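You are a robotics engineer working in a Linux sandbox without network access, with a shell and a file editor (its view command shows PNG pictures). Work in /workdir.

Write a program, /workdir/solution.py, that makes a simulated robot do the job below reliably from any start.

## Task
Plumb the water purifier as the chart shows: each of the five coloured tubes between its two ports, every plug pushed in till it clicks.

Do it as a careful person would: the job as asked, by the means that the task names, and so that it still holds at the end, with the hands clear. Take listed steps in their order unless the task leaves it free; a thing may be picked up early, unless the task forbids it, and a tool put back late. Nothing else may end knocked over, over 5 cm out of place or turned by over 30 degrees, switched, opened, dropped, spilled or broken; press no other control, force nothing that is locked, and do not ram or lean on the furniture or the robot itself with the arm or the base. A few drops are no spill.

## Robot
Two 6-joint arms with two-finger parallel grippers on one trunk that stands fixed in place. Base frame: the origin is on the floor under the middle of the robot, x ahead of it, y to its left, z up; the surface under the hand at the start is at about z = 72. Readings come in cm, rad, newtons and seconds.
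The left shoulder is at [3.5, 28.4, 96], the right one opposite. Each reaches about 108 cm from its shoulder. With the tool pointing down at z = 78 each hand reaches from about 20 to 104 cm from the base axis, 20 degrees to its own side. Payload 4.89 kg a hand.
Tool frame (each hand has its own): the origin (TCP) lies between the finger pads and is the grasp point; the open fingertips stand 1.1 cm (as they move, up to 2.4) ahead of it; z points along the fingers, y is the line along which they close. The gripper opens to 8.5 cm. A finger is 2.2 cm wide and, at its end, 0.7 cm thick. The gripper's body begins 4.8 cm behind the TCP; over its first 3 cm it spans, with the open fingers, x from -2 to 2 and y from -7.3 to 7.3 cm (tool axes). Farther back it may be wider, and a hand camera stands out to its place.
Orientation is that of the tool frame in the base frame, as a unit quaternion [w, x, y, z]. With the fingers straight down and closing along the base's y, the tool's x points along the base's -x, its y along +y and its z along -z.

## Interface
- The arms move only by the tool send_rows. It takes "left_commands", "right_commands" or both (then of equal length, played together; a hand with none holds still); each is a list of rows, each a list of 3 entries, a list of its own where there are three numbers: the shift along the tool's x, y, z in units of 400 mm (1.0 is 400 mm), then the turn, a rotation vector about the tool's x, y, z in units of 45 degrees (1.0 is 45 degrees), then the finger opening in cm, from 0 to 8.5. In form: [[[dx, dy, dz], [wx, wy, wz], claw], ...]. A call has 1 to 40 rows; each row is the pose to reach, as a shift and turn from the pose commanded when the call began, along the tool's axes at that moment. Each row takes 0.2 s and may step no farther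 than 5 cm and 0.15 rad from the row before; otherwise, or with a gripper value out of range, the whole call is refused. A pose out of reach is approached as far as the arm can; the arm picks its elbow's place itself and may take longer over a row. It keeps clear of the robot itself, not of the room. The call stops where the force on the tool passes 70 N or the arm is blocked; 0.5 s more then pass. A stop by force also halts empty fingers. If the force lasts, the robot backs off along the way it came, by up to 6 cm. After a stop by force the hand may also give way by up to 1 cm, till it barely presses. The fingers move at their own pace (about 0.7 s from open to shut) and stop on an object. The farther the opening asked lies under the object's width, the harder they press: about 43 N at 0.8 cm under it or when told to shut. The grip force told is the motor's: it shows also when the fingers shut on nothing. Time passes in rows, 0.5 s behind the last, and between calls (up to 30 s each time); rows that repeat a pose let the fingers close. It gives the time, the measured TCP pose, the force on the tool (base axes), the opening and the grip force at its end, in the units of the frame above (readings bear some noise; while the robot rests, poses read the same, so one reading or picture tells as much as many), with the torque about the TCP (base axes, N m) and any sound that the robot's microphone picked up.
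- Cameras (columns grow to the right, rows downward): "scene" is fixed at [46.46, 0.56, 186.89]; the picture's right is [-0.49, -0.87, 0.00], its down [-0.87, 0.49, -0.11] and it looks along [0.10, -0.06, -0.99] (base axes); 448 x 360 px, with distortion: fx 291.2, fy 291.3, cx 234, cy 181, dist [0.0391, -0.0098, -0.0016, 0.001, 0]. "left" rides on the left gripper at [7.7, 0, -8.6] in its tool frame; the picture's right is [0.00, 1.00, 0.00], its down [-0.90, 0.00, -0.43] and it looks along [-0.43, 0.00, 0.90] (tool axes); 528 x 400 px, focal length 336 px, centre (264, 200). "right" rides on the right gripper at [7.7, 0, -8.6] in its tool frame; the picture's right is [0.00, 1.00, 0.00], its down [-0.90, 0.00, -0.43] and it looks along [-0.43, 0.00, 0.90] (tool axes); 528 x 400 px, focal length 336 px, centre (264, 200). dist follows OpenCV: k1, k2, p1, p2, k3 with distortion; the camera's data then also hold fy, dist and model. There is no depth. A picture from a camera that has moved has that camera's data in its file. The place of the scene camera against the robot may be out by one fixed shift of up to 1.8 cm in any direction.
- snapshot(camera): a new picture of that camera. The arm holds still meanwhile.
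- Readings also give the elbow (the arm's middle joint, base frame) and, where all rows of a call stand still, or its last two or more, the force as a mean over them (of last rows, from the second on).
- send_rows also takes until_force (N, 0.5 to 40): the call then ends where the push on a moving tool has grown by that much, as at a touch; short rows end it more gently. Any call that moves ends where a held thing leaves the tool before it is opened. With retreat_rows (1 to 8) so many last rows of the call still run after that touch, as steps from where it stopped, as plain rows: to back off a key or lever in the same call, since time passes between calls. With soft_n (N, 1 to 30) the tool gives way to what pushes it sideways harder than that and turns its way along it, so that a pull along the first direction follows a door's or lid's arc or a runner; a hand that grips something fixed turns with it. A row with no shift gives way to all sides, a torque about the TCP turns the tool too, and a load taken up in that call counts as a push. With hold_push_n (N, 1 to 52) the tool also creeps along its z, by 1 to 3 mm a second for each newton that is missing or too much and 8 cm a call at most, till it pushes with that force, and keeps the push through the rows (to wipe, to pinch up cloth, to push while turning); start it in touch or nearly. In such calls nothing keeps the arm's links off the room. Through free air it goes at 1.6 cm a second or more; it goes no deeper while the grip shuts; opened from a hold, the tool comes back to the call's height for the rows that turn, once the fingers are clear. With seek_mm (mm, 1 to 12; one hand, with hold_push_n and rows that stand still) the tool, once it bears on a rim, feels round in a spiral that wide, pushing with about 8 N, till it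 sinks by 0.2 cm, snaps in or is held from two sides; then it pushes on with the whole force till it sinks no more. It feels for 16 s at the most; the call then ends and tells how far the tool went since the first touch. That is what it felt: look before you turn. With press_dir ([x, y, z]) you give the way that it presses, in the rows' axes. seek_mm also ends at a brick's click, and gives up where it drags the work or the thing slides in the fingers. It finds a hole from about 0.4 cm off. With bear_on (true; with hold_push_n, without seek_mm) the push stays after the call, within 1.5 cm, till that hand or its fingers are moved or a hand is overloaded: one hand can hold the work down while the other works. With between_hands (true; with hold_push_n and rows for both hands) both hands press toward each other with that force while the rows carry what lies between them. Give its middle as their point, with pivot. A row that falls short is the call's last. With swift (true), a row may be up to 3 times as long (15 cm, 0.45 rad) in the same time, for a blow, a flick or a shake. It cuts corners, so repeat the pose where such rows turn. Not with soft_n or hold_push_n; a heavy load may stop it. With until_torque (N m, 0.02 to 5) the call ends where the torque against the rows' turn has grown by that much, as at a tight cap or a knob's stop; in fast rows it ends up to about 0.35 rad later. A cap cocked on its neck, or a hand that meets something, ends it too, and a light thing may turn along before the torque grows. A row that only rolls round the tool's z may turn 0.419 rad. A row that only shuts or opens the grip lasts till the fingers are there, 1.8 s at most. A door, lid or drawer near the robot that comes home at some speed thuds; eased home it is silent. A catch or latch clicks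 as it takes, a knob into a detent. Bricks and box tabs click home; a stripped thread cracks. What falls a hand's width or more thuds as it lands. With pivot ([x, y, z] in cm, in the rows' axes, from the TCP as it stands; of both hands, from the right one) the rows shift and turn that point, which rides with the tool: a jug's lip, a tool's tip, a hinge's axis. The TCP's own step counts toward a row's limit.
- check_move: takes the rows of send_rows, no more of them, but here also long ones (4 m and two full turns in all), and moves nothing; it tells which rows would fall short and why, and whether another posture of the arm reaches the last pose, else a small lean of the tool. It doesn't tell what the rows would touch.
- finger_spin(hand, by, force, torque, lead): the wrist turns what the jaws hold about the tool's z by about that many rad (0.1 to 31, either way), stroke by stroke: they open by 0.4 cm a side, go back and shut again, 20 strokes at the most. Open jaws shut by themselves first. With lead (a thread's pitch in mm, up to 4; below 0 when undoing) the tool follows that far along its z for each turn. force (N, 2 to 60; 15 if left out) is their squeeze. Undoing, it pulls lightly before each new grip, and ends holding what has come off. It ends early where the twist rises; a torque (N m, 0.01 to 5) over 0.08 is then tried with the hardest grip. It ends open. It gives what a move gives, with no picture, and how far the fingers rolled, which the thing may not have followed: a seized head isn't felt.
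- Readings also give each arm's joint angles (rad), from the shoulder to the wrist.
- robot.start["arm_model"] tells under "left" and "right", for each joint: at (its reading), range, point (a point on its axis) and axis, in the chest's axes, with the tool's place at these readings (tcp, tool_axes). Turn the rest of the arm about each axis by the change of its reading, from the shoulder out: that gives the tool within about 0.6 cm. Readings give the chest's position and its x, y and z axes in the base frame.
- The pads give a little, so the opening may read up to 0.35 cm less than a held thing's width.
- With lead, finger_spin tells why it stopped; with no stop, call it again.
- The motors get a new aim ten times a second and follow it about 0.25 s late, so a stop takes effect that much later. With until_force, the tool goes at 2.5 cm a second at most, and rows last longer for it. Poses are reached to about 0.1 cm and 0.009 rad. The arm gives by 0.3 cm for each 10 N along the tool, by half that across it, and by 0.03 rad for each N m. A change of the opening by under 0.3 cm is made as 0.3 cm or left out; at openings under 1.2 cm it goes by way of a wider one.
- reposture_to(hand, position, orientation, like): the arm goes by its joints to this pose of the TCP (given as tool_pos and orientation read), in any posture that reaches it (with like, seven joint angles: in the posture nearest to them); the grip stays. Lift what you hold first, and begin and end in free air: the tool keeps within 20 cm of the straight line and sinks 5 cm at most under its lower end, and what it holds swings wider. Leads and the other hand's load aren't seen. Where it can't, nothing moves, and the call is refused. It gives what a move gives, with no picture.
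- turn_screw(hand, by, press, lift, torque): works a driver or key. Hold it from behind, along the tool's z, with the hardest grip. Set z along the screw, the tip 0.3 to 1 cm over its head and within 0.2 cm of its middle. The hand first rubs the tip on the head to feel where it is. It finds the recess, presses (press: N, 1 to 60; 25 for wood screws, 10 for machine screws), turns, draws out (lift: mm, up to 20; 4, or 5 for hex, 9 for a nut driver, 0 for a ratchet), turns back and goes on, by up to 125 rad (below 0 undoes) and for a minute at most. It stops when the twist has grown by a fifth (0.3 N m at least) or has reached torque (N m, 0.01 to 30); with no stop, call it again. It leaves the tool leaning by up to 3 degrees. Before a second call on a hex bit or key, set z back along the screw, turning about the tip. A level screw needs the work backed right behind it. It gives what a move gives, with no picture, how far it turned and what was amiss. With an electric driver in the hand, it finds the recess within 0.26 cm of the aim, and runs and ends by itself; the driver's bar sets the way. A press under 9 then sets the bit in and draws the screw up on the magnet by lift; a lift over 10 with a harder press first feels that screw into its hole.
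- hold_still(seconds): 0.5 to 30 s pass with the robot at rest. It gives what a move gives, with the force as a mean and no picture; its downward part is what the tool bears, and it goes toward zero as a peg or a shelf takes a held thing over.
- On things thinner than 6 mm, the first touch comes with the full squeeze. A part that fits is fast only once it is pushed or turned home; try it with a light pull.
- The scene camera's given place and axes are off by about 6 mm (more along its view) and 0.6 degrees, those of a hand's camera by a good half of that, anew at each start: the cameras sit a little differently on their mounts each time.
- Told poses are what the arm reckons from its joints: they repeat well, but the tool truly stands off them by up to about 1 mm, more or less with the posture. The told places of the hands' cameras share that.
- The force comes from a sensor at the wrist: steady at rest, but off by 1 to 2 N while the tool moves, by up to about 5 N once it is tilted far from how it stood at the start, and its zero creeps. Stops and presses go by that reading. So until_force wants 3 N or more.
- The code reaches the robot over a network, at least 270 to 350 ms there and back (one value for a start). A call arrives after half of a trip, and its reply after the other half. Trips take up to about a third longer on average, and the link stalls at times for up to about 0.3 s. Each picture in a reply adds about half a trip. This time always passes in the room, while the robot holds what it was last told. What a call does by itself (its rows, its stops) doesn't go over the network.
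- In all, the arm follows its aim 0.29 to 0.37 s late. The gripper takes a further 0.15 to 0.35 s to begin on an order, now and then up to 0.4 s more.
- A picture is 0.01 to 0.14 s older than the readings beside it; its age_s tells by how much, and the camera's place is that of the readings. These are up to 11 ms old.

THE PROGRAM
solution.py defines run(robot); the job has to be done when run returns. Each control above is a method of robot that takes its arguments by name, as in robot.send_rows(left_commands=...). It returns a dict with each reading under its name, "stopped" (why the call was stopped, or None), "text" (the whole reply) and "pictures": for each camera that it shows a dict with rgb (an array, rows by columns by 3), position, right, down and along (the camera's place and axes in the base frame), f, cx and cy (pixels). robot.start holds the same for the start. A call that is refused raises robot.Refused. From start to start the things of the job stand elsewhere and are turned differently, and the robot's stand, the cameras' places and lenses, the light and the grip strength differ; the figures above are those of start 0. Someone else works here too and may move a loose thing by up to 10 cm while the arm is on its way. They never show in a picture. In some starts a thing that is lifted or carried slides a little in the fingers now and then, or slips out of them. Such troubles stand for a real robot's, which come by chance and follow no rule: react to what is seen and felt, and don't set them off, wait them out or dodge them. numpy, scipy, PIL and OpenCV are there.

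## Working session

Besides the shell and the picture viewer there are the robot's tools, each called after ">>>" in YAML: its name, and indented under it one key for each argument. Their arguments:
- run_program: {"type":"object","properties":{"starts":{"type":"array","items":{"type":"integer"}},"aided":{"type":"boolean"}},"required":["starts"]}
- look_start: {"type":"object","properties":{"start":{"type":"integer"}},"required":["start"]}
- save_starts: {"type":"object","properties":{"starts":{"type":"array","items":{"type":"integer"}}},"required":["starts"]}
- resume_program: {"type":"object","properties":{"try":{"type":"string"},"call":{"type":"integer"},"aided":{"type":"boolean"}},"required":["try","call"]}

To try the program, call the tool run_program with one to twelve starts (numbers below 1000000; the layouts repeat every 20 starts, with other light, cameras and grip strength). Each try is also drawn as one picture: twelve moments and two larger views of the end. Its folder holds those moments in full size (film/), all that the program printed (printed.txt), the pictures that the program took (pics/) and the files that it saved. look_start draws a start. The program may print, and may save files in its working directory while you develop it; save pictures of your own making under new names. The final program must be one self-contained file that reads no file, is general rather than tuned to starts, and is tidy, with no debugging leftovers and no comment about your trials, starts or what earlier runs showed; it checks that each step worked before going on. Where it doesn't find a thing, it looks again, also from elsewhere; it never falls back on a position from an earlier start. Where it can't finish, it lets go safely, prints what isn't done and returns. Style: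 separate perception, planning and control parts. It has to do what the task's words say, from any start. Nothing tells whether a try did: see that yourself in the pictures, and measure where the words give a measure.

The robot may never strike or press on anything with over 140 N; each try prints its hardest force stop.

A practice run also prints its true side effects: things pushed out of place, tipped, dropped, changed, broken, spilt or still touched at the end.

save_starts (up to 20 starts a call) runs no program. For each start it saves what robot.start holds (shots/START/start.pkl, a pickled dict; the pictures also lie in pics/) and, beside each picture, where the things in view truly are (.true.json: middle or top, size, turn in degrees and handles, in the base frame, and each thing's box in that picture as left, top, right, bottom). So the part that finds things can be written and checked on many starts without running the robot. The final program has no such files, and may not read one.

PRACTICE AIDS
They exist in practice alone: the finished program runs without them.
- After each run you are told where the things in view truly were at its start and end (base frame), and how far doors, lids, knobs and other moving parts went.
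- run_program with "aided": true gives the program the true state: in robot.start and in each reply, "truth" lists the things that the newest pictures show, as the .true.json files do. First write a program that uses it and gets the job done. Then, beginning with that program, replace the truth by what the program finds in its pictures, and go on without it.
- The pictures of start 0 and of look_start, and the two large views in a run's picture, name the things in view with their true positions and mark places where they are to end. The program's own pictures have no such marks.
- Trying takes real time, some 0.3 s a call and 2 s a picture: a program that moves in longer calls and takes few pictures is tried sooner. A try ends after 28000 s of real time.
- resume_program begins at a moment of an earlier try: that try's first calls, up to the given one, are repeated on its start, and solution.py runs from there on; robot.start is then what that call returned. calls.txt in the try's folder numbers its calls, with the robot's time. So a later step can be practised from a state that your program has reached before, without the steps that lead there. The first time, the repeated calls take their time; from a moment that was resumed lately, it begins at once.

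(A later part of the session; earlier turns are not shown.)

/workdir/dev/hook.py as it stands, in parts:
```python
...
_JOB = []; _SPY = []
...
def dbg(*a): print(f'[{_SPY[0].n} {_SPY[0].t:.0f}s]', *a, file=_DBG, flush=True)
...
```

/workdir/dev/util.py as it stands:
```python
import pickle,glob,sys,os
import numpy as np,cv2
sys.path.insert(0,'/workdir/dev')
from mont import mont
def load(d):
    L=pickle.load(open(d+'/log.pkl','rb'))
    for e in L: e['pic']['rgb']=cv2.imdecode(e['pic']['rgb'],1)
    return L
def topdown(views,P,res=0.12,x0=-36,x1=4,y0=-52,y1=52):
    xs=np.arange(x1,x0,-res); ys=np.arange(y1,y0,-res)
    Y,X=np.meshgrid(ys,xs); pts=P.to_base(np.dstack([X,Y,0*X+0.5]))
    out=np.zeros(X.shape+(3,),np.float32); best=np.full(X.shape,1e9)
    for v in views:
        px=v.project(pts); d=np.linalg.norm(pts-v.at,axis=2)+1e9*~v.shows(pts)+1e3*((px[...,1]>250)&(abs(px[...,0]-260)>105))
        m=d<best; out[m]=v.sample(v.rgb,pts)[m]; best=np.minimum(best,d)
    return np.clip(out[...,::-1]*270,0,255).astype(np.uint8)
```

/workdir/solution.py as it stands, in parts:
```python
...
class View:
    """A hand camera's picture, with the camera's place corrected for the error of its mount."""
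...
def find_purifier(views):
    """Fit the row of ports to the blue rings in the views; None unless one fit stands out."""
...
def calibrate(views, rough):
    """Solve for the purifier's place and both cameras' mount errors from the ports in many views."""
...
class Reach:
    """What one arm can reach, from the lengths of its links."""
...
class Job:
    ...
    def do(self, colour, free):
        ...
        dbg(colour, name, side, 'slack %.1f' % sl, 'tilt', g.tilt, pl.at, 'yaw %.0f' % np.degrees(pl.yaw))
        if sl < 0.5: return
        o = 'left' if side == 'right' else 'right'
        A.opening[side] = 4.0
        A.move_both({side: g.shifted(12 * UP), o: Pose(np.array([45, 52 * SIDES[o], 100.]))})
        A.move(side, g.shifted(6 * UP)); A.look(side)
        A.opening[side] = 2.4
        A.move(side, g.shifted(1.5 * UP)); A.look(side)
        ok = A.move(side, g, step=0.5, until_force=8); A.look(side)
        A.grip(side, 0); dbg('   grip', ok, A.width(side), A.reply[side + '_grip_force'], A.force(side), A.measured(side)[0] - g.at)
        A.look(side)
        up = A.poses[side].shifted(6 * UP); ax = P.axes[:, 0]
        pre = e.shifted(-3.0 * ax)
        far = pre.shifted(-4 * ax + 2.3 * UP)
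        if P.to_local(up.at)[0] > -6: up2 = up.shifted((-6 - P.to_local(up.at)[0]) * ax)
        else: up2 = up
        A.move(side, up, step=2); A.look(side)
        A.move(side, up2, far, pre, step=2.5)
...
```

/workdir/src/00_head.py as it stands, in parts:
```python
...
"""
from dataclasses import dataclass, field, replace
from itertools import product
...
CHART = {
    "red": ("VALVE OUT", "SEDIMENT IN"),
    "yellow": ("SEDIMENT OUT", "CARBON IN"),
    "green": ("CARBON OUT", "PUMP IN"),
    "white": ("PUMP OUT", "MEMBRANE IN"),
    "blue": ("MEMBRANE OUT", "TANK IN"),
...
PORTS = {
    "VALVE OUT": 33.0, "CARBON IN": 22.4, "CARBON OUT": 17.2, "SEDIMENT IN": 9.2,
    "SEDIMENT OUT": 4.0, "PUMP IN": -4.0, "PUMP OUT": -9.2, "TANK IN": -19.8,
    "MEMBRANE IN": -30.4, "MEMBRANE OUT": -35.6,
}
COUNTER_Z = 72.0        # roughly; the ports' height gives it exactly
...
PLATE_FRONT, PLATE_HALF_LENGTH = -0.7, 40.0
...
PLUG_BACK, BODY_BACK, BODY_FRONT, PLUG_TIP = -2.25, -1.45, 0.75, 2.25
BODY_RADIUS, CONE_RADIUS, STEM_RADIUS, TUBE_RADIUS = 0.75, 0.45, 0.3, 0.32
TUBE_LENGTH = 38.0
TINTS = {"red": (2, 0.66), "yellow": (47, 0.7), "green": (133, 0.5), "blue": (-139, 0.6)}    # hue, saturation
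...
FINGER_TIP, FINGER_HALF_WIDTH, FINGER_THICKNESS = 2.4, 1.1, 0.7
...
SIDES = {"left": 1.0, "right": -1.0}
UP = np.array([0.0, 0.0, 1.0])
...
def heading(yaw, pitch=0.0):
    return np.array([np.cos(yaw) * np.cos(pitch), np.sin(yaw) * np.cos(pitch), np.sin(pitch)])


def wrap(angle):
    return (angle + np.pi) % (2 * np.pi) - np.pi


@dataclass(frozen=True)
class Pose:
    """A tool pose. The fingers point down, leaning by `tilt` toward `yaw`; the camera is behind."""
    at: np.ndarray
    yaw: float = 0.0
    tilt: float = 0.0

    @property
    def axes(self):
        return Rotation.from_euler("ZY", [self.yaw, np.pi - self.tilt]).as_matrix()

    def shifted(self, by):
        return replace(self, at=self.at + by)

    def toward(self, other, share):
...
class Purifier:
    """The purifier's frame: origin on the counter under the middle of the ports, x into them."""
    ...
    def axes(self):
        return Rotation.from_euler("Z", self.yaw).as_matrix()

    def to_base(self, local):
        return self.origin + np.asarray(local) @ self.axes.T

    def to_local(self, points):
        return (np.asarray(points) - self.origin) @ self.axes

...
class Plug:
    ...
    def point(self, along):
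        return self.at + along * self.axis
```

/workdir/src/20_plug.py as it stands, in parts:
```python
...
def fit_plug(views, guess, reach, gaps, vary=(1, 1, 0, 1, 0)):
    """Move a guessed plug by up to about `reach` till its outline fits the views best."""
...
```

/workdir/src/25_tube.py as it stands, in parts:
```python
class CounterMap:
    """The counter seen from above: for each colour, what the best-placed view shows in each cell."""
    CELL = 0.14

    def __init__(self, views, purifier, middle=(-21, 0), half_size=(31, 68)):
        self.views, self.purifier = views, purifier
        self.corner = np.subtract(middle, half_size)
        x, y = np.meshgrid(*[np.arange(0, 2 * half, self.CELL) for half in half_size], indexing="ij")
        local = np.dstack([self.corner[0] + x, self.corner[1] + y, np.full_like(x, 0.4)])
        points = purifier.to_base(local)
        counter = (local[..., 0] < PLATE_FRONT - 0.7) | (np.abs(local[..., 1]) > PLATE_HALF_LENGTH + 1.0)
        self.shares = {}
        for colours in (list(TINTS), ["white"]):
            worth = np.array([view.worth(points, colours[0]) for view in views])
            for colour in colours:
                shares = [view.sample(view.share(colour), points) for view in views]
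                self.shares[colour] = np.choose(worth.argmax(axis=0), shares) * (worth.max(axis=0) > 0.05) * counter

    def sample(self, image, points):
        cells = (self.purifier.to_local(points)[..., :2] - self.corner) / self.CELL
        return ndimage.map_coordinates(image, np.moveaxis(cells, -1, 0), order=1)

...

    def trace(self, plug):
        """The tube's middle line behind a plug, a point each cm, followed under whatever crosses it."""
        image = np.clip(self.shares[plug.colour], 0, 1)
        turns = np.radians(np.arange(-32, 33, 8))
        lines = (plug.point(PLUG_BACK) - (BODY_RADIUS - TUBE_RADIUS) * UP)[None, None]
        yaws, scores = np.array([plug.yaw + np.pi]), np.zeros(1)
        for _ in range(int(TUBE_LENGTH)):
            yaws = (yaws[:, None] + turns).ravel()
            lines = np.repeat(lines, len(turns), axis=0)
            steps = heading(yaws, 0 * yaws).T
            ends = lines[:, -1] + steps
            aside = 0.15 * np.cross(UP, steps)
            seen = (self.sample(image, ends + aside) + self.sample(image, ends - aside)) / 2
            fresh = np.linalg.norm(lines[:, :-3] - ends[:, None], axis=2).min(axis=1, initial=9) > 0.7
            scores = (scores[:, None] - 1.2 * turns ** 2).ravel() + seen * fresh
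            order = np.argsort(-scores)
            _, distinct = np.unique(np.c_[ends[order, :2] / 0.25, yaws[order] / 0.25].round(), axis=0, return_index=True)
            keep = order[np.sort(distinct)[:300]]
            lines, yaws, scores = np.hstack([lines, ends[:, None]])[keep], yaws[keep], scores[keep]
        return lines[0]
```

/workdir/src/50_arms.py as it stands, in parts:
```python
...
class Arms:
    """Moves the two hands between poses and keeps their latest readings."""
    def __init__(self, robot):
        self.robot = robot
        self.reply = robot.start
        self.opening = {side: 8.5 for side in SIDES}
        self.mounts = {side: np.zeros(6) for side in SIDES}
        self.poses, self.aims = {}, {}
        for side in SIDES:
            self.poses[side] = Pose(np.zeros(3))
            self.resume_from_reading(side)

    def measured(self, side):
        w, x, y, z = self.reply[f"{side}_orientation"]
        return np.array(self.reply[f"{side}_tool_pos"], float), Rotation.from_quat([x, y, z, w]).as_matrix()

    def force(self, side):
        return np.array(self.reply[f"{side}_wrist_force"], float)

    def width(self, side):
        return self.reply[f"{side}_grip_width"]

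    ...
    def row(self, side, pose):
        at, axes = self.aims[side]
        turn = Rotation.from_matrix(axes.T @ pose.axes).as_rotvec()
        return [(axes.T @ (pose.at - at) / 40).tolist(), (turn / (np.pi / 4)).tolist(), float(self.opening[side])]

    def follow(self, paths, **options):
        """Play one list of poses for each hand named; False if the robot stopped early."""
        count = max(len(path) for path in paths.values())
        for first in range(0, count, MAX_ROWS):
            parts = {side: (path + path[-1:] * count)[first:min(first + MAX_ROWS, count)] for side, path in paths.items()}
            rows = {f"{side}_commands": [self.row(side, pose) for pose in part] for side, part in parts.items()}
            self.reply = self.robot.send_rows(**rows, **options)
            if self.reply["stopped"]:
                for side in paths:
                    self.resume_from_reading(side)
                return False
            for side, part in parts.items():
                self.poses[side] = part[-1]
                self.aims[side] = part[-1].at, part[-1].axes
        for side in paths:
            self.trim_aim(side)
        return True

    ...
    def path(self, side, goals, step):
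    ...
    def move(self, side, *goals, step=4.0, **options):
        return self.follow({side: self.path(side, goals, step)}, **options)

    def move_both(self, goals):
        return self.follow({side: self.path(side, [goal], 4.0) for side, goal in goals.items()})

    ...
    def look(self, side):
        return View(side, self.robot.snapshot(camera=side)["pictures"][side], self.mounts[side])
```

```bash
cd /workdir && sed -i 's/^TUBE_LENGTH = 38.0/TUBE_LENGTH = 38/' src/00_head.py && python3 - <<'E'
s=open('src/25_tube.py').read()
s=s[:s.index('    def trace(')]
s=s.replace('''class CounterMap:''','''@dataclass
class Tube:
    colour: str
    plugs: list         # its loose plugs
    line: np.ndarray    # a point each cm, from a loose end on
    shown: np.ndarray   # for each point, whether it lies uncovered

    def yaw_at(self, index):
        """The direction in which the tube runs toward the first end of its line."""
        x, y, _ = self.line[max(index - 2, 0)] - self.line[min(index + 2, TUBE_LENGTH)]
        return np.arctan2(y, x)


class CounterMap:''')
s=s.replace('''    def __init__(self, views, purifier, middle=(-21, 0), half_size=(31, 68)):
        self.views, self.purifier = views, purifier
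        self.corner = np.subtract(middle, half_size)
        x, y = np.meshgrid(*[np.arange(0, 2 * half, self.CELL) for half in half_size], indexing="ij")
        local = np.dstack([self.corner[0] + x, self.corner[1] + y, np.full_like(x, 0.4)])
''','''    CORNER, FAR_CORNER = np.array([-52.0, -68.0]), np.array([10.0, 68.0])

    def __init__(self, views, purifier):
        self.views, self.purifier = views, purifier
        x, y = np.meshgrid(*map(np.arange, self.CORNER, self.FAR_CORNER, [self.CELL] * 2), indexing="ij")
        local = np.dstack([x, y, np.full_like(x, 0.4)])
''').replace('CELL = 0.14\n\n','CELL = 0.14\n').replace('self.corner','self.CORNER')
s+='''    def others(self, colour, points):
        """Whether something of another colour lies at each of the points."""
        return np.any([self.sample(image, points) > 0.6 for other, image in self.shares.items() if other != colour], axis=0)

    def trace(self, colour, starts, yaws, length):
        """Follow a tube from the best of several starts, also under whatever crosses it."""
        image = np.clip(self.shares[colour], 0, 1)
        turns = np.radians(np.arange(-32, 33, 8))
        lines, scores = starts[:, None], np.zeros(len(starts))
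        for _ in range(length):
            yaws = (yaws[:, None] + turns).ravel()
            lines = np.repeat(lines, len(turns), axis=0)
            steps = heading(yaws, 0 * yaws).T
            ends, aside = lines[:, -1] + steps, 0.15 * np.cross(UP, steps)
            seen = (self.sample(image, ends + aside) + self.sample(image, ends - aside)) / 2
            seen = np.maximum(seen, 0.3 * self.others(colour, ends))
            fresh = np.linalg.norm(lines[:, :-3] - ends[:, None], axis=2).min(axis=1, initial=9) > 0.7
            scores = (scores[:, None] - 1.2 * turns ** 2).ravel() + seen * fresh
            order = np.argsort(-scores)
            states = np.c_[ends[order, :2], yaws[order]] / 0.25
            keep = order[np.sort(np.unique(states.round(), axis=0, return_index=True)[1])[:300]]
            lines, yaws, scores = np.hstack([lines, ends[:, None]])[keep], yaws[keep], scores[keep]
        return lines[0]

    def tube(self, colour, seated_ports):
        """The tube of a colour, traced from a loose plug or else from a seated one; None if not seen."""
        plugs = self.plugs(colour)[:2 - len(seated_ports)]
        if plugs:
            start = plugs[0].point(PLUG_BACK) - (BODY_RADIUS - TUBE_RADIUS) * UP
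            line = self.trace(colour, start[None], np.array([plugs[0].yaw + np.pi]), TUBE_LENGTH)
        elif seated_ports:
            starts = self.purifier.to_base([(-2, PORTS[seated_ports[0]] + y, TUBE_RADIUS) for y in np.arange(-3, 3, 0.2)])
            line = self.trace(colour, starts, np.full(len(starts), self.purifier.yaw + np.pi), TUBE_LENGTH)[::-1]
        else:
            return None
        shown = self.sample(self.shares[colour], line) > 0.5
        return Tube(colour, plugs, line, shown) if shown.sum() > 8 else None


'''
open('src/25_tube.py','w').write(s)
s=open('src/20_plug.py').read()
if not s.endswith('\n\n\n'): open('src/20_plug.py','w').write(s.rstrip()+'\n\n\n')
E
cat > src/40_plan.py <<'E'
# The tubes wait in a row, plugs toward the purifier, and are fitted in this order. For each: how far
# to the left it waits, and the port it goes to first, so that its other plug trails on bare counter.
QUEUE = {
    "green": (-2, "CARBON OUT"), "yellow": (28, "SEDIMENT OUT"), "red": (46, "SEDIMENT IN"),
    "white": (-26, "PUMP OUT"), "blue": (-46, "TANK IN"),
}
GRIP_AT = -0.8          # along a plug, so that the fingers end short of the module when it is home
PLUG_OPENING, TUBE_OPENING = 2.6, 3.2
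HAND_CORNERS = np.array([(x * sx, y * sy, z) for sx, sy in product((1, -1), (1, -1))
                         for x, y, z in ((1.1, 2.3, 2.4), (1.5, 3.5, -1.4), (2.2, 6.8, -4.8))]
                        + [(10.0, 3.0, -8.0), (10.0, -3.0, -8.0)])


def plug_grip(plug, tilt):
    """The tool pose that holds a plug, its fingertips just above the plug's underside."""
    depth = FINGER_TIP - (BODY_RADIUS - 0.08 - FINGER_HALF_WIDTH * np.sin(tilt)) / np.cos(tilt)
    pose = Pose(plug.point(GRIP_AT), plug.yaw, tilt)
    return pose.shifted(-depth * pose.axes[:, 2])


def seated_plug(purifier, colour, port):
    return Plug(colour, purifier.port(port) - BODY_FRONT * purifier.axes[:, 0], purifier.yaw)


@dataclass
class Shift:
    """Pinch a tube, carry it along a route and lay it down at the route's end."""
    cost: float
    side: str
    colour: str
    pinch: Pose
    route: list


@dataclass
class Fit:
    """Take a plug and push it into a port."""
    cost: float
    side: str
    plug: Plug
    tilt: float
    port: str

    @property
    def colour(self):
        return self.plug.colour


def cheapest(options):
    return min((option for option in options if option.cost < np.inf), key=lambda option: option.cost, default=None)


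class Planner:
    """Chooses the next step from one look over the counter."""

    def __init__(self, counter, reach, seated, setbacks):
        self.counter, self.purifier = counter, counter.purifier
        self.reach, self.seated, self.setbacks = reach, seated, setbacks

    def next_step(self):
        tubes = [self.counter.tube(colour, self.seated_ports(colour)) for colour in QUEUE
                 if len(self.seated_ports(colour)) < 2]
        tubes = [tube for tube in tubes if tube]
        self.tubes = tubes
        for tube in tubes:
            if self.seated_ports(tube.colour):
                return self.fit(tube) or self.draw_out(tube)
        astray = [tube for tube in tubes if not self.waits(tube)]
        step = cheapest(filter(None, map(self.line_up, astray)))
        return step or (self.fit(tubes[0]) or self.line_up(tubes[0]) if tubes else None)

    def seated_ports(self, colour):
        return [port for port in CHART[colour] if port in self.seated]

    def waits(self, tube):
        x, y, _ = self.purifier.to_local(tube.line).T
        return x.max() < -12 and np.abs(y - QUEUE[tube.colour][0]).max() < 13

    # --- what a pose costs

    def effort(self, side, poses):
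        """A cost that grows as the arm reaches across or nears its limit; infinite beyond it."""
        slack = min(self.reach[side].slack(pose) for pose in poses)
        across = max(-SIDES[side] * pose.at[1] for pose in poses)
        return np.inf if slack < 1.5 else 0.1 * across + 0.5 * max(6 - slack, 0)

    def hits_purifier(self, pose):
        x, y, z = self.purifier.to_local(pose.at + HAND_CORNERS @ pose.axes.T).T
        modules = (np.abs(y) < PLATE_HALF_LENGTH + 1) & (x > np.where(z < 10, PLATE_FRONT - 0.2, 2.5))
        plugs = [y[:8].min() - 1 < PORTS[port] < y[:8].max() + 1 and x[:8].max() > -6 for port in self.seated]
        return modules.any() or any(plugs)

    def clutter(self, colour, middle, yaw, length, opening, own_radius):
        """The area (cm²) of other things where the fingers come down around a tube or plug."""
        half_width = opening / 2 + FINGER_THICKNESS + 0.2
        along, across = np.mgrid[-length / 2:length / 2:0.2, -half_width:half_width:0.2].reshape(2, -1, 1)
        points = middle + along * heading(yaw) + across * heading(yaw + np.pi / 2)
        own = (self.counter.sample(self.counter.shares[colour], points) > 0.6) & (np.abs(across[:, 0]) > own_radius + 0.6)
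        return 0.04 * np.sum(own | self.counter.others(colour, points))

    # --- the steps

    def fit(self, tube):
        """Take the tube's next plug to its port, if that plug lies free."""
        if not tube.plugs or self.setbacks[tube.colour] % 3 == 2:
            return None
        first = QUEUE[tube.colour][1]
        port = next(port for port in (first, *CHART[tube.colour]) if port not in self.seated)
        plug = min(tube.plugs, key=lambda plug: np.linalg.norm(plug.at - self.purifier.port(port)))
        if plug.score < 0.55 or self.clutter(tube.colour, plug.point(-0.9), plug.yaw, 3.4, PLUG_OPENING, BODY_RADIUS) > 0.2:
            return None
        options = []
        for side, tilt in product(SIDES, (0.17, 0.26, 0.35)):
            grip, home = plug_grip(plug, tilt), plug_grip(seated_plug(self.purifier, tube.colour, port), tilt)
            if not self.hits_purifier(grip):
                cost = self.effort(side, [grip, grip.shifted(9 * UP), home]) + 10 * tilt
                options.append(Fit(cost, side, plug, tilt, port))
        return cheapest(options)

    def pinches(self, tube, best, indices):
        """Places to pinch a tube, with their costs; after a setback another place is the favourite."""
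        best += (0, 3, -3, 5, -5)[self.setbacks[tube.colour] % 5]
        for index in indices:
            if tube.shown[index - 1:index + 2].all():
                at, yaw = tube.line[index], tube.yaw_at(index)
                cost = abs(index - best) + 12 * self.clutter(tube.colour, at, yaw, 2.8, TUBE_OPENING, TUBE_RADIUS)
                for turned in (yaw, wrap(yaw + np.pi)):
                    pinch = Pose(at + (FINGER_TIP + 0.07 - TUBE_RADIUS) * UP, turned)
                    if not self.hits_purifier(pinch):
                        yield cost, index, pinch

    def line_up(self, tube):
        """Lift a loose tube by its middle till it hangs clear, and lay it down in its place in the row."""
        place = QUEUE[tube.colour][0]
        outline = self.purifier.to_base(list(product(np.arange(-40, -17, 0.25), (place - 5, place, place + 5), [0])))
        hindrance = 4 * np.sum(~tube.shown) + 0.7 * self.counter.others(tube.colour, outline).sum()
        options = []
        for cost, index, pinch in self.pinches(tube, TUBE_LENGTH // 2, range(8, TUBE_LENGTH - 7)):
            hang = max(index, TUBE_LENGTH - index) + 3
            legs = tube.line[max(index - 8, 0)] + tube.line[min(index + 8, TUBE_LENGTH)] - 2 * tube.line[index]
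            keeps_side = np.copysign(np.pi / 2, np.cross(legs, heading(pinch.yaw))[2])
            for side, back, yaw in product(SIDES, (-42, -39, -36), (keeps_side, -keeps_side)):
                end = Pose(self.purifier.to_base([back, place, FINGER_TIP + 0.25]), self.purifier.yaw + yaw)
                arc = [end.shifted(hang * (ahead * self.purifier.axes[:, 0] + height * UP))
                       for ahead, height in ((1.05, 1.15), (0.8, 0.9), (0.4, 0.58), (0.12, 0.22))]
                route = [pinch.shifted(1.15 * hang * UP), *arc, end]
                total = (cost + hindrance + self.effort(side, [pinch, *route]) + abs(end.yaw - pinch.yaw)
                         + 0.7 * (back + 42) + 15 * (yaw != keeps_side))
                options.append(Shift(total, side, tube.colour, pinch, route))
        return cheapest(options)

    def draw_out(self, tube):
        """Pinch a tube near its loose plug and lay that end on bare counter, within reach of the seated end."""
        anchor = PORTS[self.seated_ports(tube.colour)[0]]
        goal = PORTS[next(port for port in CHART[tube.colour] if port not in self.seated)]
        outward = np.sign(goal - anchor)
        options = []
        for cost, index, pinch in self.pinches(tube, 5, range(2, 17)):
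            reversed_ = wrap(pinch.yaw - tube.yaw_at(index) + np.pi / 2) - np.pi / 2
            for bearing, yaw in product((0.6, 0.85, 1.1), (0.3, 0.7)):
                span = 0.85 * (TUBE_LENGTH - index)
                at = self.purifier.to_base([-3 - span * np.cos(bearing), anchor + outward * span * np.sin(bearing), FINGER_TIP + 0.25])
                plug_yaw = self.purifier.yaw + outward * yaw
                plug_place = at + (index + 1.5) * heading(plug_yaw)
                crowding = (5 * self.clutter(tube.colour, plug_place, plug_yaw, 6, 5, 9)
                            + 2 * max(self.purifier.to_local(plug_place)[0] + 9, 0))
                for side, turns in product(SIDES, (0, 1) if abs(reversed_) > 1 else (0,)):
                    end = Pose(at, plug_yaw + (np.pi * (1 - 2 * turns) if abs(reversed_) > 1 else 0))
                    route = [pinch.shifted(5 * UP - 2 * heading(tube.yaw_at(index))), end.shifted(5 * UP + 3 * heading(plug_yaw)), end]
                    total = cost + crowding + self.effort(side, [pinch, *route]) + 2 * abs(end.yaw - pinch.yaw)
                    options.append(Shift(total, side, tube.colour, pinch, route))
        return cheapest(options)


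E
python3 - <<'E'
s=open('/workdir/src/50_arms.py').read()
s=s.replace('''        self.poses, self.aims = {}, {}
''','''        self.poses, self.aims = {}, {}
        self.clicks = 0
''')
s=s.replace('''            if self.reply["stopped"]:
''','''            self.clicks += "snap" in (self.reply.get("heard") or "")
            if self.reply["stopped"] or "hold_push_n" in options:
''')
open('/workdir/src/50_arms.py','w').write(s)
E
cat > src/60_job.py <<'E'
class Job:
    """Looks over the counter, does the step that the planner chooses, and looks again."""

    def __init__(self, robot):
        self.arms = Arms(robot)
        self.reach = {side: Reach(robot.start, side) for side in SIDES}
        self.purifier = None
        self.seated = set()
        self.setbacks = Counter()

    def run(self):
        if not self.locate_purifier():
            return
        blank_looks = 0
        for _ in range(32):
            if len(self.seated) == len(PORTS):
                self.inspect()
                if len(self.seated) == len(PORTS):
                    return
            planner = Planner(self.survey(blank_looks), self.reach, self.seated, self.setbacks)
            step = planner.next_step()
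            dbg_plan(planner, step)
            if step is None:
                blank_looks += 1
                if blank_looks > 3: return
            elif self.fit(step) if isinstance(step, Fit) else self.shift(step):
                self.setbacks[step.colour] = 0
            else:
                dbg('  SETBACK')
                self.setbacks[step.colour] += 1

    # --- looking

    def look_from(self, poses):
        self.arms.opening = dict.fromkeys(SIDES, 8.5)
        self.arms.move_both(poses)
        return [self.arms.look(side) for side in SIDES]

    def mirrored(self, purifier, x, y, z, yaw, tilt):
        return {side: Pose(purifier.to_base([x, y * sign, z]), purifier.yaw + yaw * sign, tilt) for side, sign in SIDES.items()}

    def locate_purifier(self):
        robot_frame = Purifier(COUNTER_Z * UP, 0.0)
        for vantage in ((50, 22, 26, 0, 0.4), (56, 18, 28, 0, 0.35), (46, 30, 30, 0, 0.45), (62, 26, 30, 0, 0.3)):
            views = self.look_from(self.mirrored(robot_frame, *vantage))
            rough = find_purifier(views)
            if rough:
                for close in ((-16, 22, 18, 0, 0.6), (-9, 24, 15, 0.55, 0.3), (-9, 24, 15, -0.55, 0.3),
                              (-8, 20, 14, 0, 0), (-9, 20, 12, 0, 0.65)):
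                    views += self.look_from(self.mirrored(rough, *close))
                found = calibrate(views, rough)
                if found:
                    self.purifier, self.arms.mounts = found
                    dbg(self.purifier)
                    return True
        return False

    def survey(self, variant):
        x, y, z = ((-32, 0, 32), (-25, 7, 34), (-29, -7, 38), (-20, 0, 28))[variant % 4]
        stagger = sorted((13.5, -13.5), key=lambda offset: -offset * sum(pose.at[1] for pose in self.arms.poses.values()))
        views = []
        for offset in stagger:
            views += self.look_from({side: Pose(self.purifier.to_base([x, y + offset + 27 * sign, z]), self.purifier.yaw, -0.17)
                                     for side, sign in SIDES.items()})
        return CounterMap(views, self.purifier)

    def inspect(self):
        for y in (31, 17):
            self.look_from(self.mirrored(self.purifier, -9, y, 15, 0, 0.17))

    # --- handling

    def approach(self, side, pose, opening):
        """Bring one hand over a pose while the other stands aside."""
        self.arms.opening[side] = opening
        aside = {other: Pose(np.array([45, 54 * sign, 104.0])) for other, sign in SIDES.items()}
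        return self.arms.move_both({**aside, side: pose.shifted(12 * UP)}) and self.arms.move(side, pose.shifted(6 * UP))

    def take(self, side, pose, opening, radius):
        """Come down on a pose and shut; True if the fingers hold something of this radius."""
        self.arms.opening[side] = opening
        self.arms.move(side, pose.shifted(1.8 * UP), step=1.5)
        self.arms.move(side, pose, step=0.5, until_force=8)
        short = self.arms.measured(side)[0][2] - pose.at[2]
        self.arms.grip(side, 0)
        dbg('  take short %.2f width %.2f grip %.0f' % (short, self.arms.width(side), self.arms.reply[side + '_grip_force']), self.arms.force(side))
        return self.holds(side, radius)

    def holds(self, side, radius):
        return -0.35 < self.arms.width(side) - 2 * radius < 0.15

    def let_go(self, side):
        self.arms.grip(side, PLUG_OPENING)
        self.arms.move(side, self.arms.poses[side].shifted(4 * UP), self.arms.poses[side].shifted(11 * UP - 2 * self.purifier.axes[:, 0]), step=2)

    def set_down(self, side):
        """Lower whatever may be in the hand onto the counter, away from the modules, and let go."""
        if self.arms.width(side) > 0.15:
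            pose = self.arms.poses[side]
            x, y, z = self.purifier.to_local(pose.at)
            self.arms.move(side, replace(pose, at=self.purifier.to_base([min(x, -12), y, z])),
                           replace(pose, at=self.purifier.to_base([min(x, -12), y, FINGER_TIP + 0.3])), step=1, until_force=10)
        self.let_go(side)

    def shift(self, step):
        side = step.side
        if not self.approach(side, step.pinch, TUBE_OPENING):
            return False
        if not self.take(side, step.pinch, TUBE_OPENING, TUBE_RADIUS):
            self.let_go(side)
            return False
        self.arms.look(side)
        guard = {"until_force": 10} if self.seated & set(CHART[step.colour]) else {}
        carried = (self.arms.move(side, *step.route[:-1], step=2.5, **guard) and self.holds(side, TUBE_RADIUS))
        if not carried:
            self.set_down(side)
            return False
        self.arms.move(side, step.route[-1].shifted(1.5 * UP), step=2)
        self.arms.move(side, step.route[-1], step=0.5, until_force=8)
        self.let_go(side)
        return True

    def fit(self, step):
        side, arms, forward = step.side, self.arms, self.purifier.axes[:, 0]
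        if not self.approach(side, plug_grip(step.plug, step.tilt), 4.0):
            return False
        plug = fit_plug([arms.look(side)], step.plug, 0.9, (0.3, 0.1))
        dbg_plug('  hover', plug)
        if plug.score < 0.55:
            return False
        grip = plug_grip(plug, step.tilt)
        if not self.take(side, grip, PLUG_OPENING, BODY_RADIUS):
            self.let_go(side)
            return False
        seat = seated_plug(self.purifier, plug.colour, step.port)
        home = plug_grip(seat, step.tilt)
        lifted = grip.shifted(7 * UP - max(self.purifier.to_local(grip.at)[0] + 6, 0) * forward)
        staging = home.shifted(-8 * forward + 3 * UP)
        guard = {"until_force": 10} if self.seated & set(CHART[step.colour]) else {}
        if not (arms.move(side, lifted, staging, step=2.5, **guard) and self.holds(side, BODY_RADIUS)):
            self.set_down(side)
            return False
        expected = replace(seat, at=seat.at + arms.measured(side)[0] - home.at)
        held = fit_plug([arms.look(side)], expected, 0.9, (0.3, 0.1), vary=(1, 0.3, 0, 0, 0))
        dbg('  held fit-exp', held.at - expected.at, '%.2f' % held.score); dbg_plug('  held exp', expected)
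        home = home.shifted(dbg_offset())
        clicks = arms.clicks
        arms.move(side, home.shifted(-3.5 * forward), home.shifted(-2.0 * forward), step=1.5)
        arms.follow({side: [arms.poses[side]] * 2}, hold_push_n=30, seek_mm=8, press_dir=(home.axes.T @ forward).tolist())
        dbg('  seek', arms.clicks - clicks, arms.measured(side)[0] - home.at, arms.force(side), arms.reply['stopped'], arms.reply['text'][:300].replace('\n', '|'))
        dbg_plug('  seated', seat, True)
        if arms.clicks == clicks:
            arms.move(side, staging, step=1.5)
            self.set_down(side)
            return False
        self.seated.add(step.port)
        self.let_go(side)
        return True


def run(robot):
    job = Job(robot)
    job.run()
    print(len(job.seated), 'seated')
E
sed -i 's/^from dataclasses import dataclass, field, replace/from collections import Counter\nfrom dataclasses import dataclass, replace/' src/00_head.py
cat >> dev/hook.py <<'E'
def dbg_plan(planner, step):
    P = planner.purifier
    dbg('TUBES', ' | '.join('%s hid%d ' % (t.colour, np.sum(~t.shown)) + ' '.join('(%.0f,%.0f,%.0f° %.2f)' % (*P.to_local(p.at)[:2], np.degrees(p.yaw), p.score) for p in t.plugs) for t in planner.tubes))
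    if isinstance(step, Shift): dbg('SHIFT', step.colour, step.side, 'cost %.1f' % step.cost, P.to_local(step.pinch.at)[:2], '%.0f°' % np.degrees(step.pinch.yaw), '->', P.to_local(step.route[-1].at)[:2], '%.0f°' % np.degrees(step.route[-1].yaw))
    elif step: dbg('FIT', step.colour, step.port, step.side, 'tilt', step.tilt, 'cost %.1f' % step.cost)
    else: dbg('NO STEP')
def dbg_plug(tag, plug, fresh=False):
    s = _SPY[0]
    if fresh and s.truth: _JOB[0].arms.look(min(SIDES, key=lambda k: np.linalg.norm(_JOB[0].arms.poses[k].at - plug.at)))
    T = [t for t in s.truth or [] if t['name'] == plug.colour + ' plug']
    if not T: return dbg(tag, 'score %.2f' % plug.score)
    t = min(T, key=lambda t: np.linalg.norm(t['centre'] - plug.at)); d = t['centre'] - plug.at
    dbg(tag, 'true-est', np.array([d @ heading(plug.yaw), d @ heading(plug.yaw + np.pi / 2), d[2]]), 'yaw %.0f tilt %s score %.2f' % (np.degrees(wrap(2 * (np.radians(t['yaw'] + 90) - plug.yaw)) / 2), t['tilt'], plug.score))
_OFF = [(0, 0), (.45, 0), (0, .45), (0, -.45), (.7, 0), (0, .7), (0, -.7), (0, 0), (-1., 0), (0, 0)]
def dbg_offset():
    o = _OFF.pop(0) if _OFF else (0, 0); dbg('  offset', o); return np.array([0, *o])
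E
cat > build.sh <<'E'
#!/bin/bash
cd /workdir
cat src/[0-9]*.py dev/hook.py > solution.py
python3 -m py_compile solution.py && echo built
E
chmod +x build.sh; ./build.sh
cat > dev/t_plan.py <<'E'
import sys,time; sys.path.insert(0,'dev')
from util import *
exec(''.join(open(f).read() for f in sorted(glob.glob('src/[0-4]*.py'))))
np.set_printoptions(precision=1,suppress=True)
for d in sys.argv[1:]:
    L=load(d); t0=time.time()
    st=pickle.load(open('shots/%d/start.pkl'%(int(d.split('start')[1])%20),'rb'))
    O=[e for e in L if 'mosaic' in e['tag']]
    P=Purifier(*O[0]['purifier'])
    M=CounterMap([View(e['side'],e['pic'],e['mounts'][e['side']]) for e in O],P)
    pl=Planner(M,{s:Reach(st,s) for s in SIDES},set(),Counter()); t1=time.time()
    s=pl.next_step(); t2=time.time()
    print(d,P.origin,'%.1f %.1f'%(t1-t0,t2-t1),[(t.colour,(lambda s:s and (s.side[0],round(float(s.cost)),round(P.to_local(s.route[-1].at)[0])))(pl.line_up(t))) for t in pl.tubes])
E
python3 dev/t_plan.py runs/008_start{0,1,6,16,17,19}
```

```text
built
runs/008_start0 [74.5 -4.7 72. ] 2.4 3.3 [('green', ('l', 2, -42)), ('yellow', ('l', 4, -42)), ('red', ('l', 8, -39)), ('white', ('r', 3, -42)), ('blue', ('r', 10, -39))]
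runs/008_start1 [89.5  5.1 72. ] 2.3 3.4 [('green', ('l', 17, -42)), ('yellow', ('l', 9, -42)), ('red', ('l', 1, -42)), ('white', ('r', -2, -42)), ('blue', ('r', 10, -42))]
runs/008_start6 [79.5 -4.8 72. ] 2.2 2.9 [('green', ('l', 7, -42)), ('yellow', ('l', 1, -42)), ('red', ('l', 16, -42)), ('white', ('r', -2, -42)), ('blue', ('r', 85, -42))]
runs/008_start16 [84.6 -4.8 71.9] 2.2 3.2 [('green', ('l', 12, -42)), ('yellow', ('l', 5, -42)), ('red', ('l', 2, -42)), ('white', ('r', 7, -42)), ('blue', ('r', 3, -42))]
runs/008_start17 [79.5  0.3 72. ] 2.2 3.1 [('green', ('l', 6, -42)), ('yellow', ('l', 16, -42)), ('red', ('l', -1, -42)), ('white', ('r', -2, -42)), ('blue', ('r', 1, -42))]
runs/008_start19 [89.6 -4.9 72. ] 2.1 3.2 [('green', ('l', 1, -42)), ('yellow', ('l', 5, -42)), ('red', ('l', 3, -42)), ('white', ('r', -2, -42)), ('blue', ('r', 18, -42))]
```

>>> run_program:
  starts: [0,1,6,19]
  aided: true

```text
start 0: the program ran to its end; ended at 814 s after 376 calls; force stops 0; side effects: none; picture: runs/010_start0/film.png
truly, at the start (base frame, cm): red tube middle [56.4, 10.2, 72.6]; red plug middle [65.4, 18.6, 72.7], turned -69.0 degrees; red plug middle [67.5, 11.7, 72.8], turned -55.0 degrees; yellow tube middle [50.1, -22.0, 72.4]; yellow plug middle [59.6, -14.0, 72.7], turned -74.0 degrees; yellow plug middle [62.4, -24.0, 72.7], turned -74.0 degrees; green tube middle [53.3, 31.8, 72.4]; green plug middle [65.3, 34.9, 72.7], turned -100.0 degrees; green plug middle [63.5, 24.7, 72.7], turned -100.0 degrees; white tube middle [59.3, -31.0, 72.4]; white plug middle [70.8, -25.3, 72.7], turned -92.0 degrees; white plug middle [70.4, -35.7, 72.7], turned -92.0 degrees; blue tube middle [58.4, 0.7, 72.6]; blue plug middle [70.0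, 2.9, 72.7], turned -105.0 degrees; blue plug middle [68.9, -6.0, 72.7], turned -100.0 degrees
truly, at the end (base frame, cm): red tube middle [63.8, 16.3, 75.1]; red plug middle [73.7, 28.0, 76.5], turned -89.0 degrees; red plug middle [73.7, 4.5, 76.5], turned -91.0 degrees; yellow tube middle [63.2, 8.4, 74.7]; yellow plug middle [73.7, 17.6, 76.5], turned -90.0 degrees; yellow plug middle [73.7, -0.8, 76.5], turned -90.0 degrees; green tube middle [63.6, 1.9, 74.6]; green plug middle [73.7, 12.4, 76.5], turned -89.0 degrees; green plug middle [73.7, -8.7, 76.5], turned -91.0 degrees; white tube middle [63.5, -24.9, 74.9]; white plug middle [73.7, -14.0, 76.5], turned -89.0 degrees; white plug middle [73.8, -35.2, 76.5], turned -90.0 degrees; blue tube middle [62.9, -32.6, 75.4]; blue plug middle [73.8, -40.4, 76.5], turned 90.0 degrees; blue plug middle [73.8, -24.6, 76.5], turned 90.0 degrees
10 seated
real 1289 s, cpu 59 s

start 1: the program ran to its end; ended at 792 s after 339 calls; force stops 0; side effects: none; picture: runs/010_start1/film.png
truly, at the start (base frame, cm): red tube middle [69.9, 19.8, 72.4]; red plug middle [81.1, 25.1, 72.7], turned -90.0 degrees; red plug middle [81.2, 14.7, 72.7], turned -90.0 degrees; yellow tube middle [73.0, 6.1, 72.6]; yellow plug middle [87.0, 4.0, 72.7], turned -119.0 degrees; yellow plug middle [74.6, -7.2, 72.8], turned -147.0 degrees; green tube middle [71.9, 41.3, 72.4]; green plug middle [82.7, 47.3, 72.7], turned -86.0 degrees; green plug middle [83.5, 37.0, 72.7], turned -85.0 degrees; white tube middle [71.1, -21.8, 72.4]; white plug middle [83.2, -19.3, 72.7], turned -103.0 degrees; white plug middle [80.8, -29.5, 72.7], turned -103.0 degrees; blue tube middle [70.9, 8.2, 72.4]; blue plug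 middle [82.8, 10.4, 72.7], turned -104.0 degrees; blue plug middle [81.1, 3.3, 72.7], turned -89.0 degrees
truly, at the end (base frame, cm): red tube middle [78.8, 26.0, 75.5]; red plug middle [88.7, 38.0, 76.5], turned -89.0 degrees; red plug middle [88.7, 14.4, 76.5], turned -91.0 degrees; yellow tube middle [78.2, 18.4, 74.6]; yellow plug middle [88.7, 27.6, 76.5], turned -90.0 degrees; yellow plug middle [88.7, 9.2, 76.5], turned -91.0 degrees; green tube middle [81.0, 9.0, 75.4]; green plug middle [88.7, 1.2, 76.5], turned -90.0 degrees; green plug middle [88.7, 22.4, 76.5], turned -89.0 degrees; white tube middle [78.5, -14.6, 74.7]; white plug middle [88.7, -4.0, 76.5], turned -89.0 degrees; white plug middle [88.7, -25.2, 76.5], turned -91.0 degrees; blue tube middle [78.0, -22.4, 74.7]; blue plug middle [88.7, -14.6, 76.5], turned -90.0 degrees; blue plug middle [88.7, -30.4, 76.5], turned -90.0 degrees
10 seated
real 1234 s, cpu 52 s

start 6: the program ran to its end; ended at 673 s after 307 calls; force stops 0; side effects: none; picture: runs/010_start6/film.png
truly, at the start (base frame, cm): red tube middle [63.6, -3.6, 72.9]; red plug middle [69.8, 6.9, 72.8], turned -56.0 degrees; red plug middle [76.4, -2.1, 72.8], turned -61.0 degrees; yellow tube middle [54.4, -13.5, 72.8]; yellow plug middle [65.8, -10.7, 72.9], turned -102.0 degrees; yellow plug middle [65.1, -19.1, 72.7], turned -94.0 degrees; green tube middle [69.0, 36.2, 72.4]; green plug middle [81.4, 36.5, 72.7], turned -114.0 degrees; green plug middle [77.2, 26.9, 72.7], turned -114.0 degrees; white tube middle [57.3, -27.1, 72.4]; white plug middle [69.3, -24.2, 72.7], turned -101.0 degrees; white plug middle [67.3, -34.4, 72.7], turned -101.0 degrees; blue tube middle [63.8,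 -3.7, 72.4]; blue plug middle [75.6, 1.8, 72.7], turned -88.0 degrees; blue plug middle [74.3, -10.0, 72.7], turned -93.0 degrees
truly, at the end (base frame, cm): red tube middle [68.9, 16.2, 75.0]; red plug middle [78.7, 28.0, 76.5], turned -90.0 degrees; red plug middle [78.7, 4.4, 76.5], turned -91.0 degrees; yellow tube middle [68.2, 8.3, 74.6]; yellow plug middle [78.7, 17.6, 76.5], turned -90.0 degrees; yellow plug middle [78.7, -0.8, 76.5], turned -90.0 degrees; green tube middle [68.6, 1.8, 74.6]; green plug middle [78.7, 12.4, 76.5], turned -90.0 degrees; green plug middle [78.7, -8.8, 76.5], turned -90.0 degrees; white tube middle [68.5, -24.6, 74.7]; white plug middle [78.7, -14.0, 76.5], turned -89.0 degrees; white plug middle [78.7, -35.2, 76.5], turned -90.0 degrees; blue tube middle [68.0, -32.4, 74.8]; blue plug middle [78.7, -24.6, 76.5], turned -90.0 degrees; blue plug middle [78.7, -40.4, 76.5], turned -90.0 degrees
10 seated
real 1133 s, cpu 43 s

start 19: the program ran to its end; ended at 796 s after 350 calls; force stops 0; side effects: none; picture: runs/010_start19/film.png
truly, at the start (base frame, cm): red tube middle [67.0, 9.3, 72.7]; red plug middle [75.7, 15.8, 72.7], turned -80.0 degrees; red plug middle [78.4, 12.1, 73.4], turned -54.0 degrees; yellow tube middle [67.8, -22.0, 72.4]; yellow plug middle [78.8, -16.3, 72.7], turned -87.0 degrees; yellow plug middle [79.2, -26.7, 72.7], turned -87.0 degrees; green tube middle [74.7, 30.7, 72.4]; green plug middle [86.2, 35.4, 72.7], turned -93.0 degrees; green plug middle [85.7, 25.0, 72.7], turned -93.0 degrees; white tube middle [79.6, -50.1, 72.4]; white plug middle [86.4, -39.8, 72.7], turned -58.0 degrees; white plug middle [91.9, -48.6, 72.7], turned -58.0 degrees; blue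 tube middle [71.7, 8.0, 72.4]; blue plug middle [84.4, 8.8, 72.7], turned -112.0 degrees; blue plug middle [79.7, -1.5, 72.7], turned -114.0 degrees
truly, at the end (base frame, cm): red tube middle [78.8, 16.2, 75.1]; red plug middle [88.7, 28.0, 76.5], turned -90.0 degrees; red plug middle [88.7, 4.4, 76.5], turned -91.0 degrees; yellow tube middle [78.2, 8.3, 74.7]; yellow plug middle [88.7, 17.6, 76.5], turned -89.0 degrees; yellow plug middle [88.7, -0.8, 76.5], turned -90.0 degrees; green tube middle [78.6, 1.9, 74.6]; green plug middle [88.7, 12.4, 76.5], turned -89.0 degrees; green plug middle [88.7, -8.8, 76.5], turned -91.0 degrees; white tube middle [78.6, -24.6, 74.7]; white plug middle [88.7, -14.0, 76.5], turned -89.0 degrees; white plug middle [88.7, -35.2, 76.5], turned -90.0 degrees; blue tube middle [78.0, -32.4, 74.8]; blue plug middle [88.7, -24.6, 76.5], turned -90.0 degrees; blue plug middle [88.7, -40.4, 76.5], turned -90.0 degrees
10 seated
real 1254 s, cpu 55 s
```

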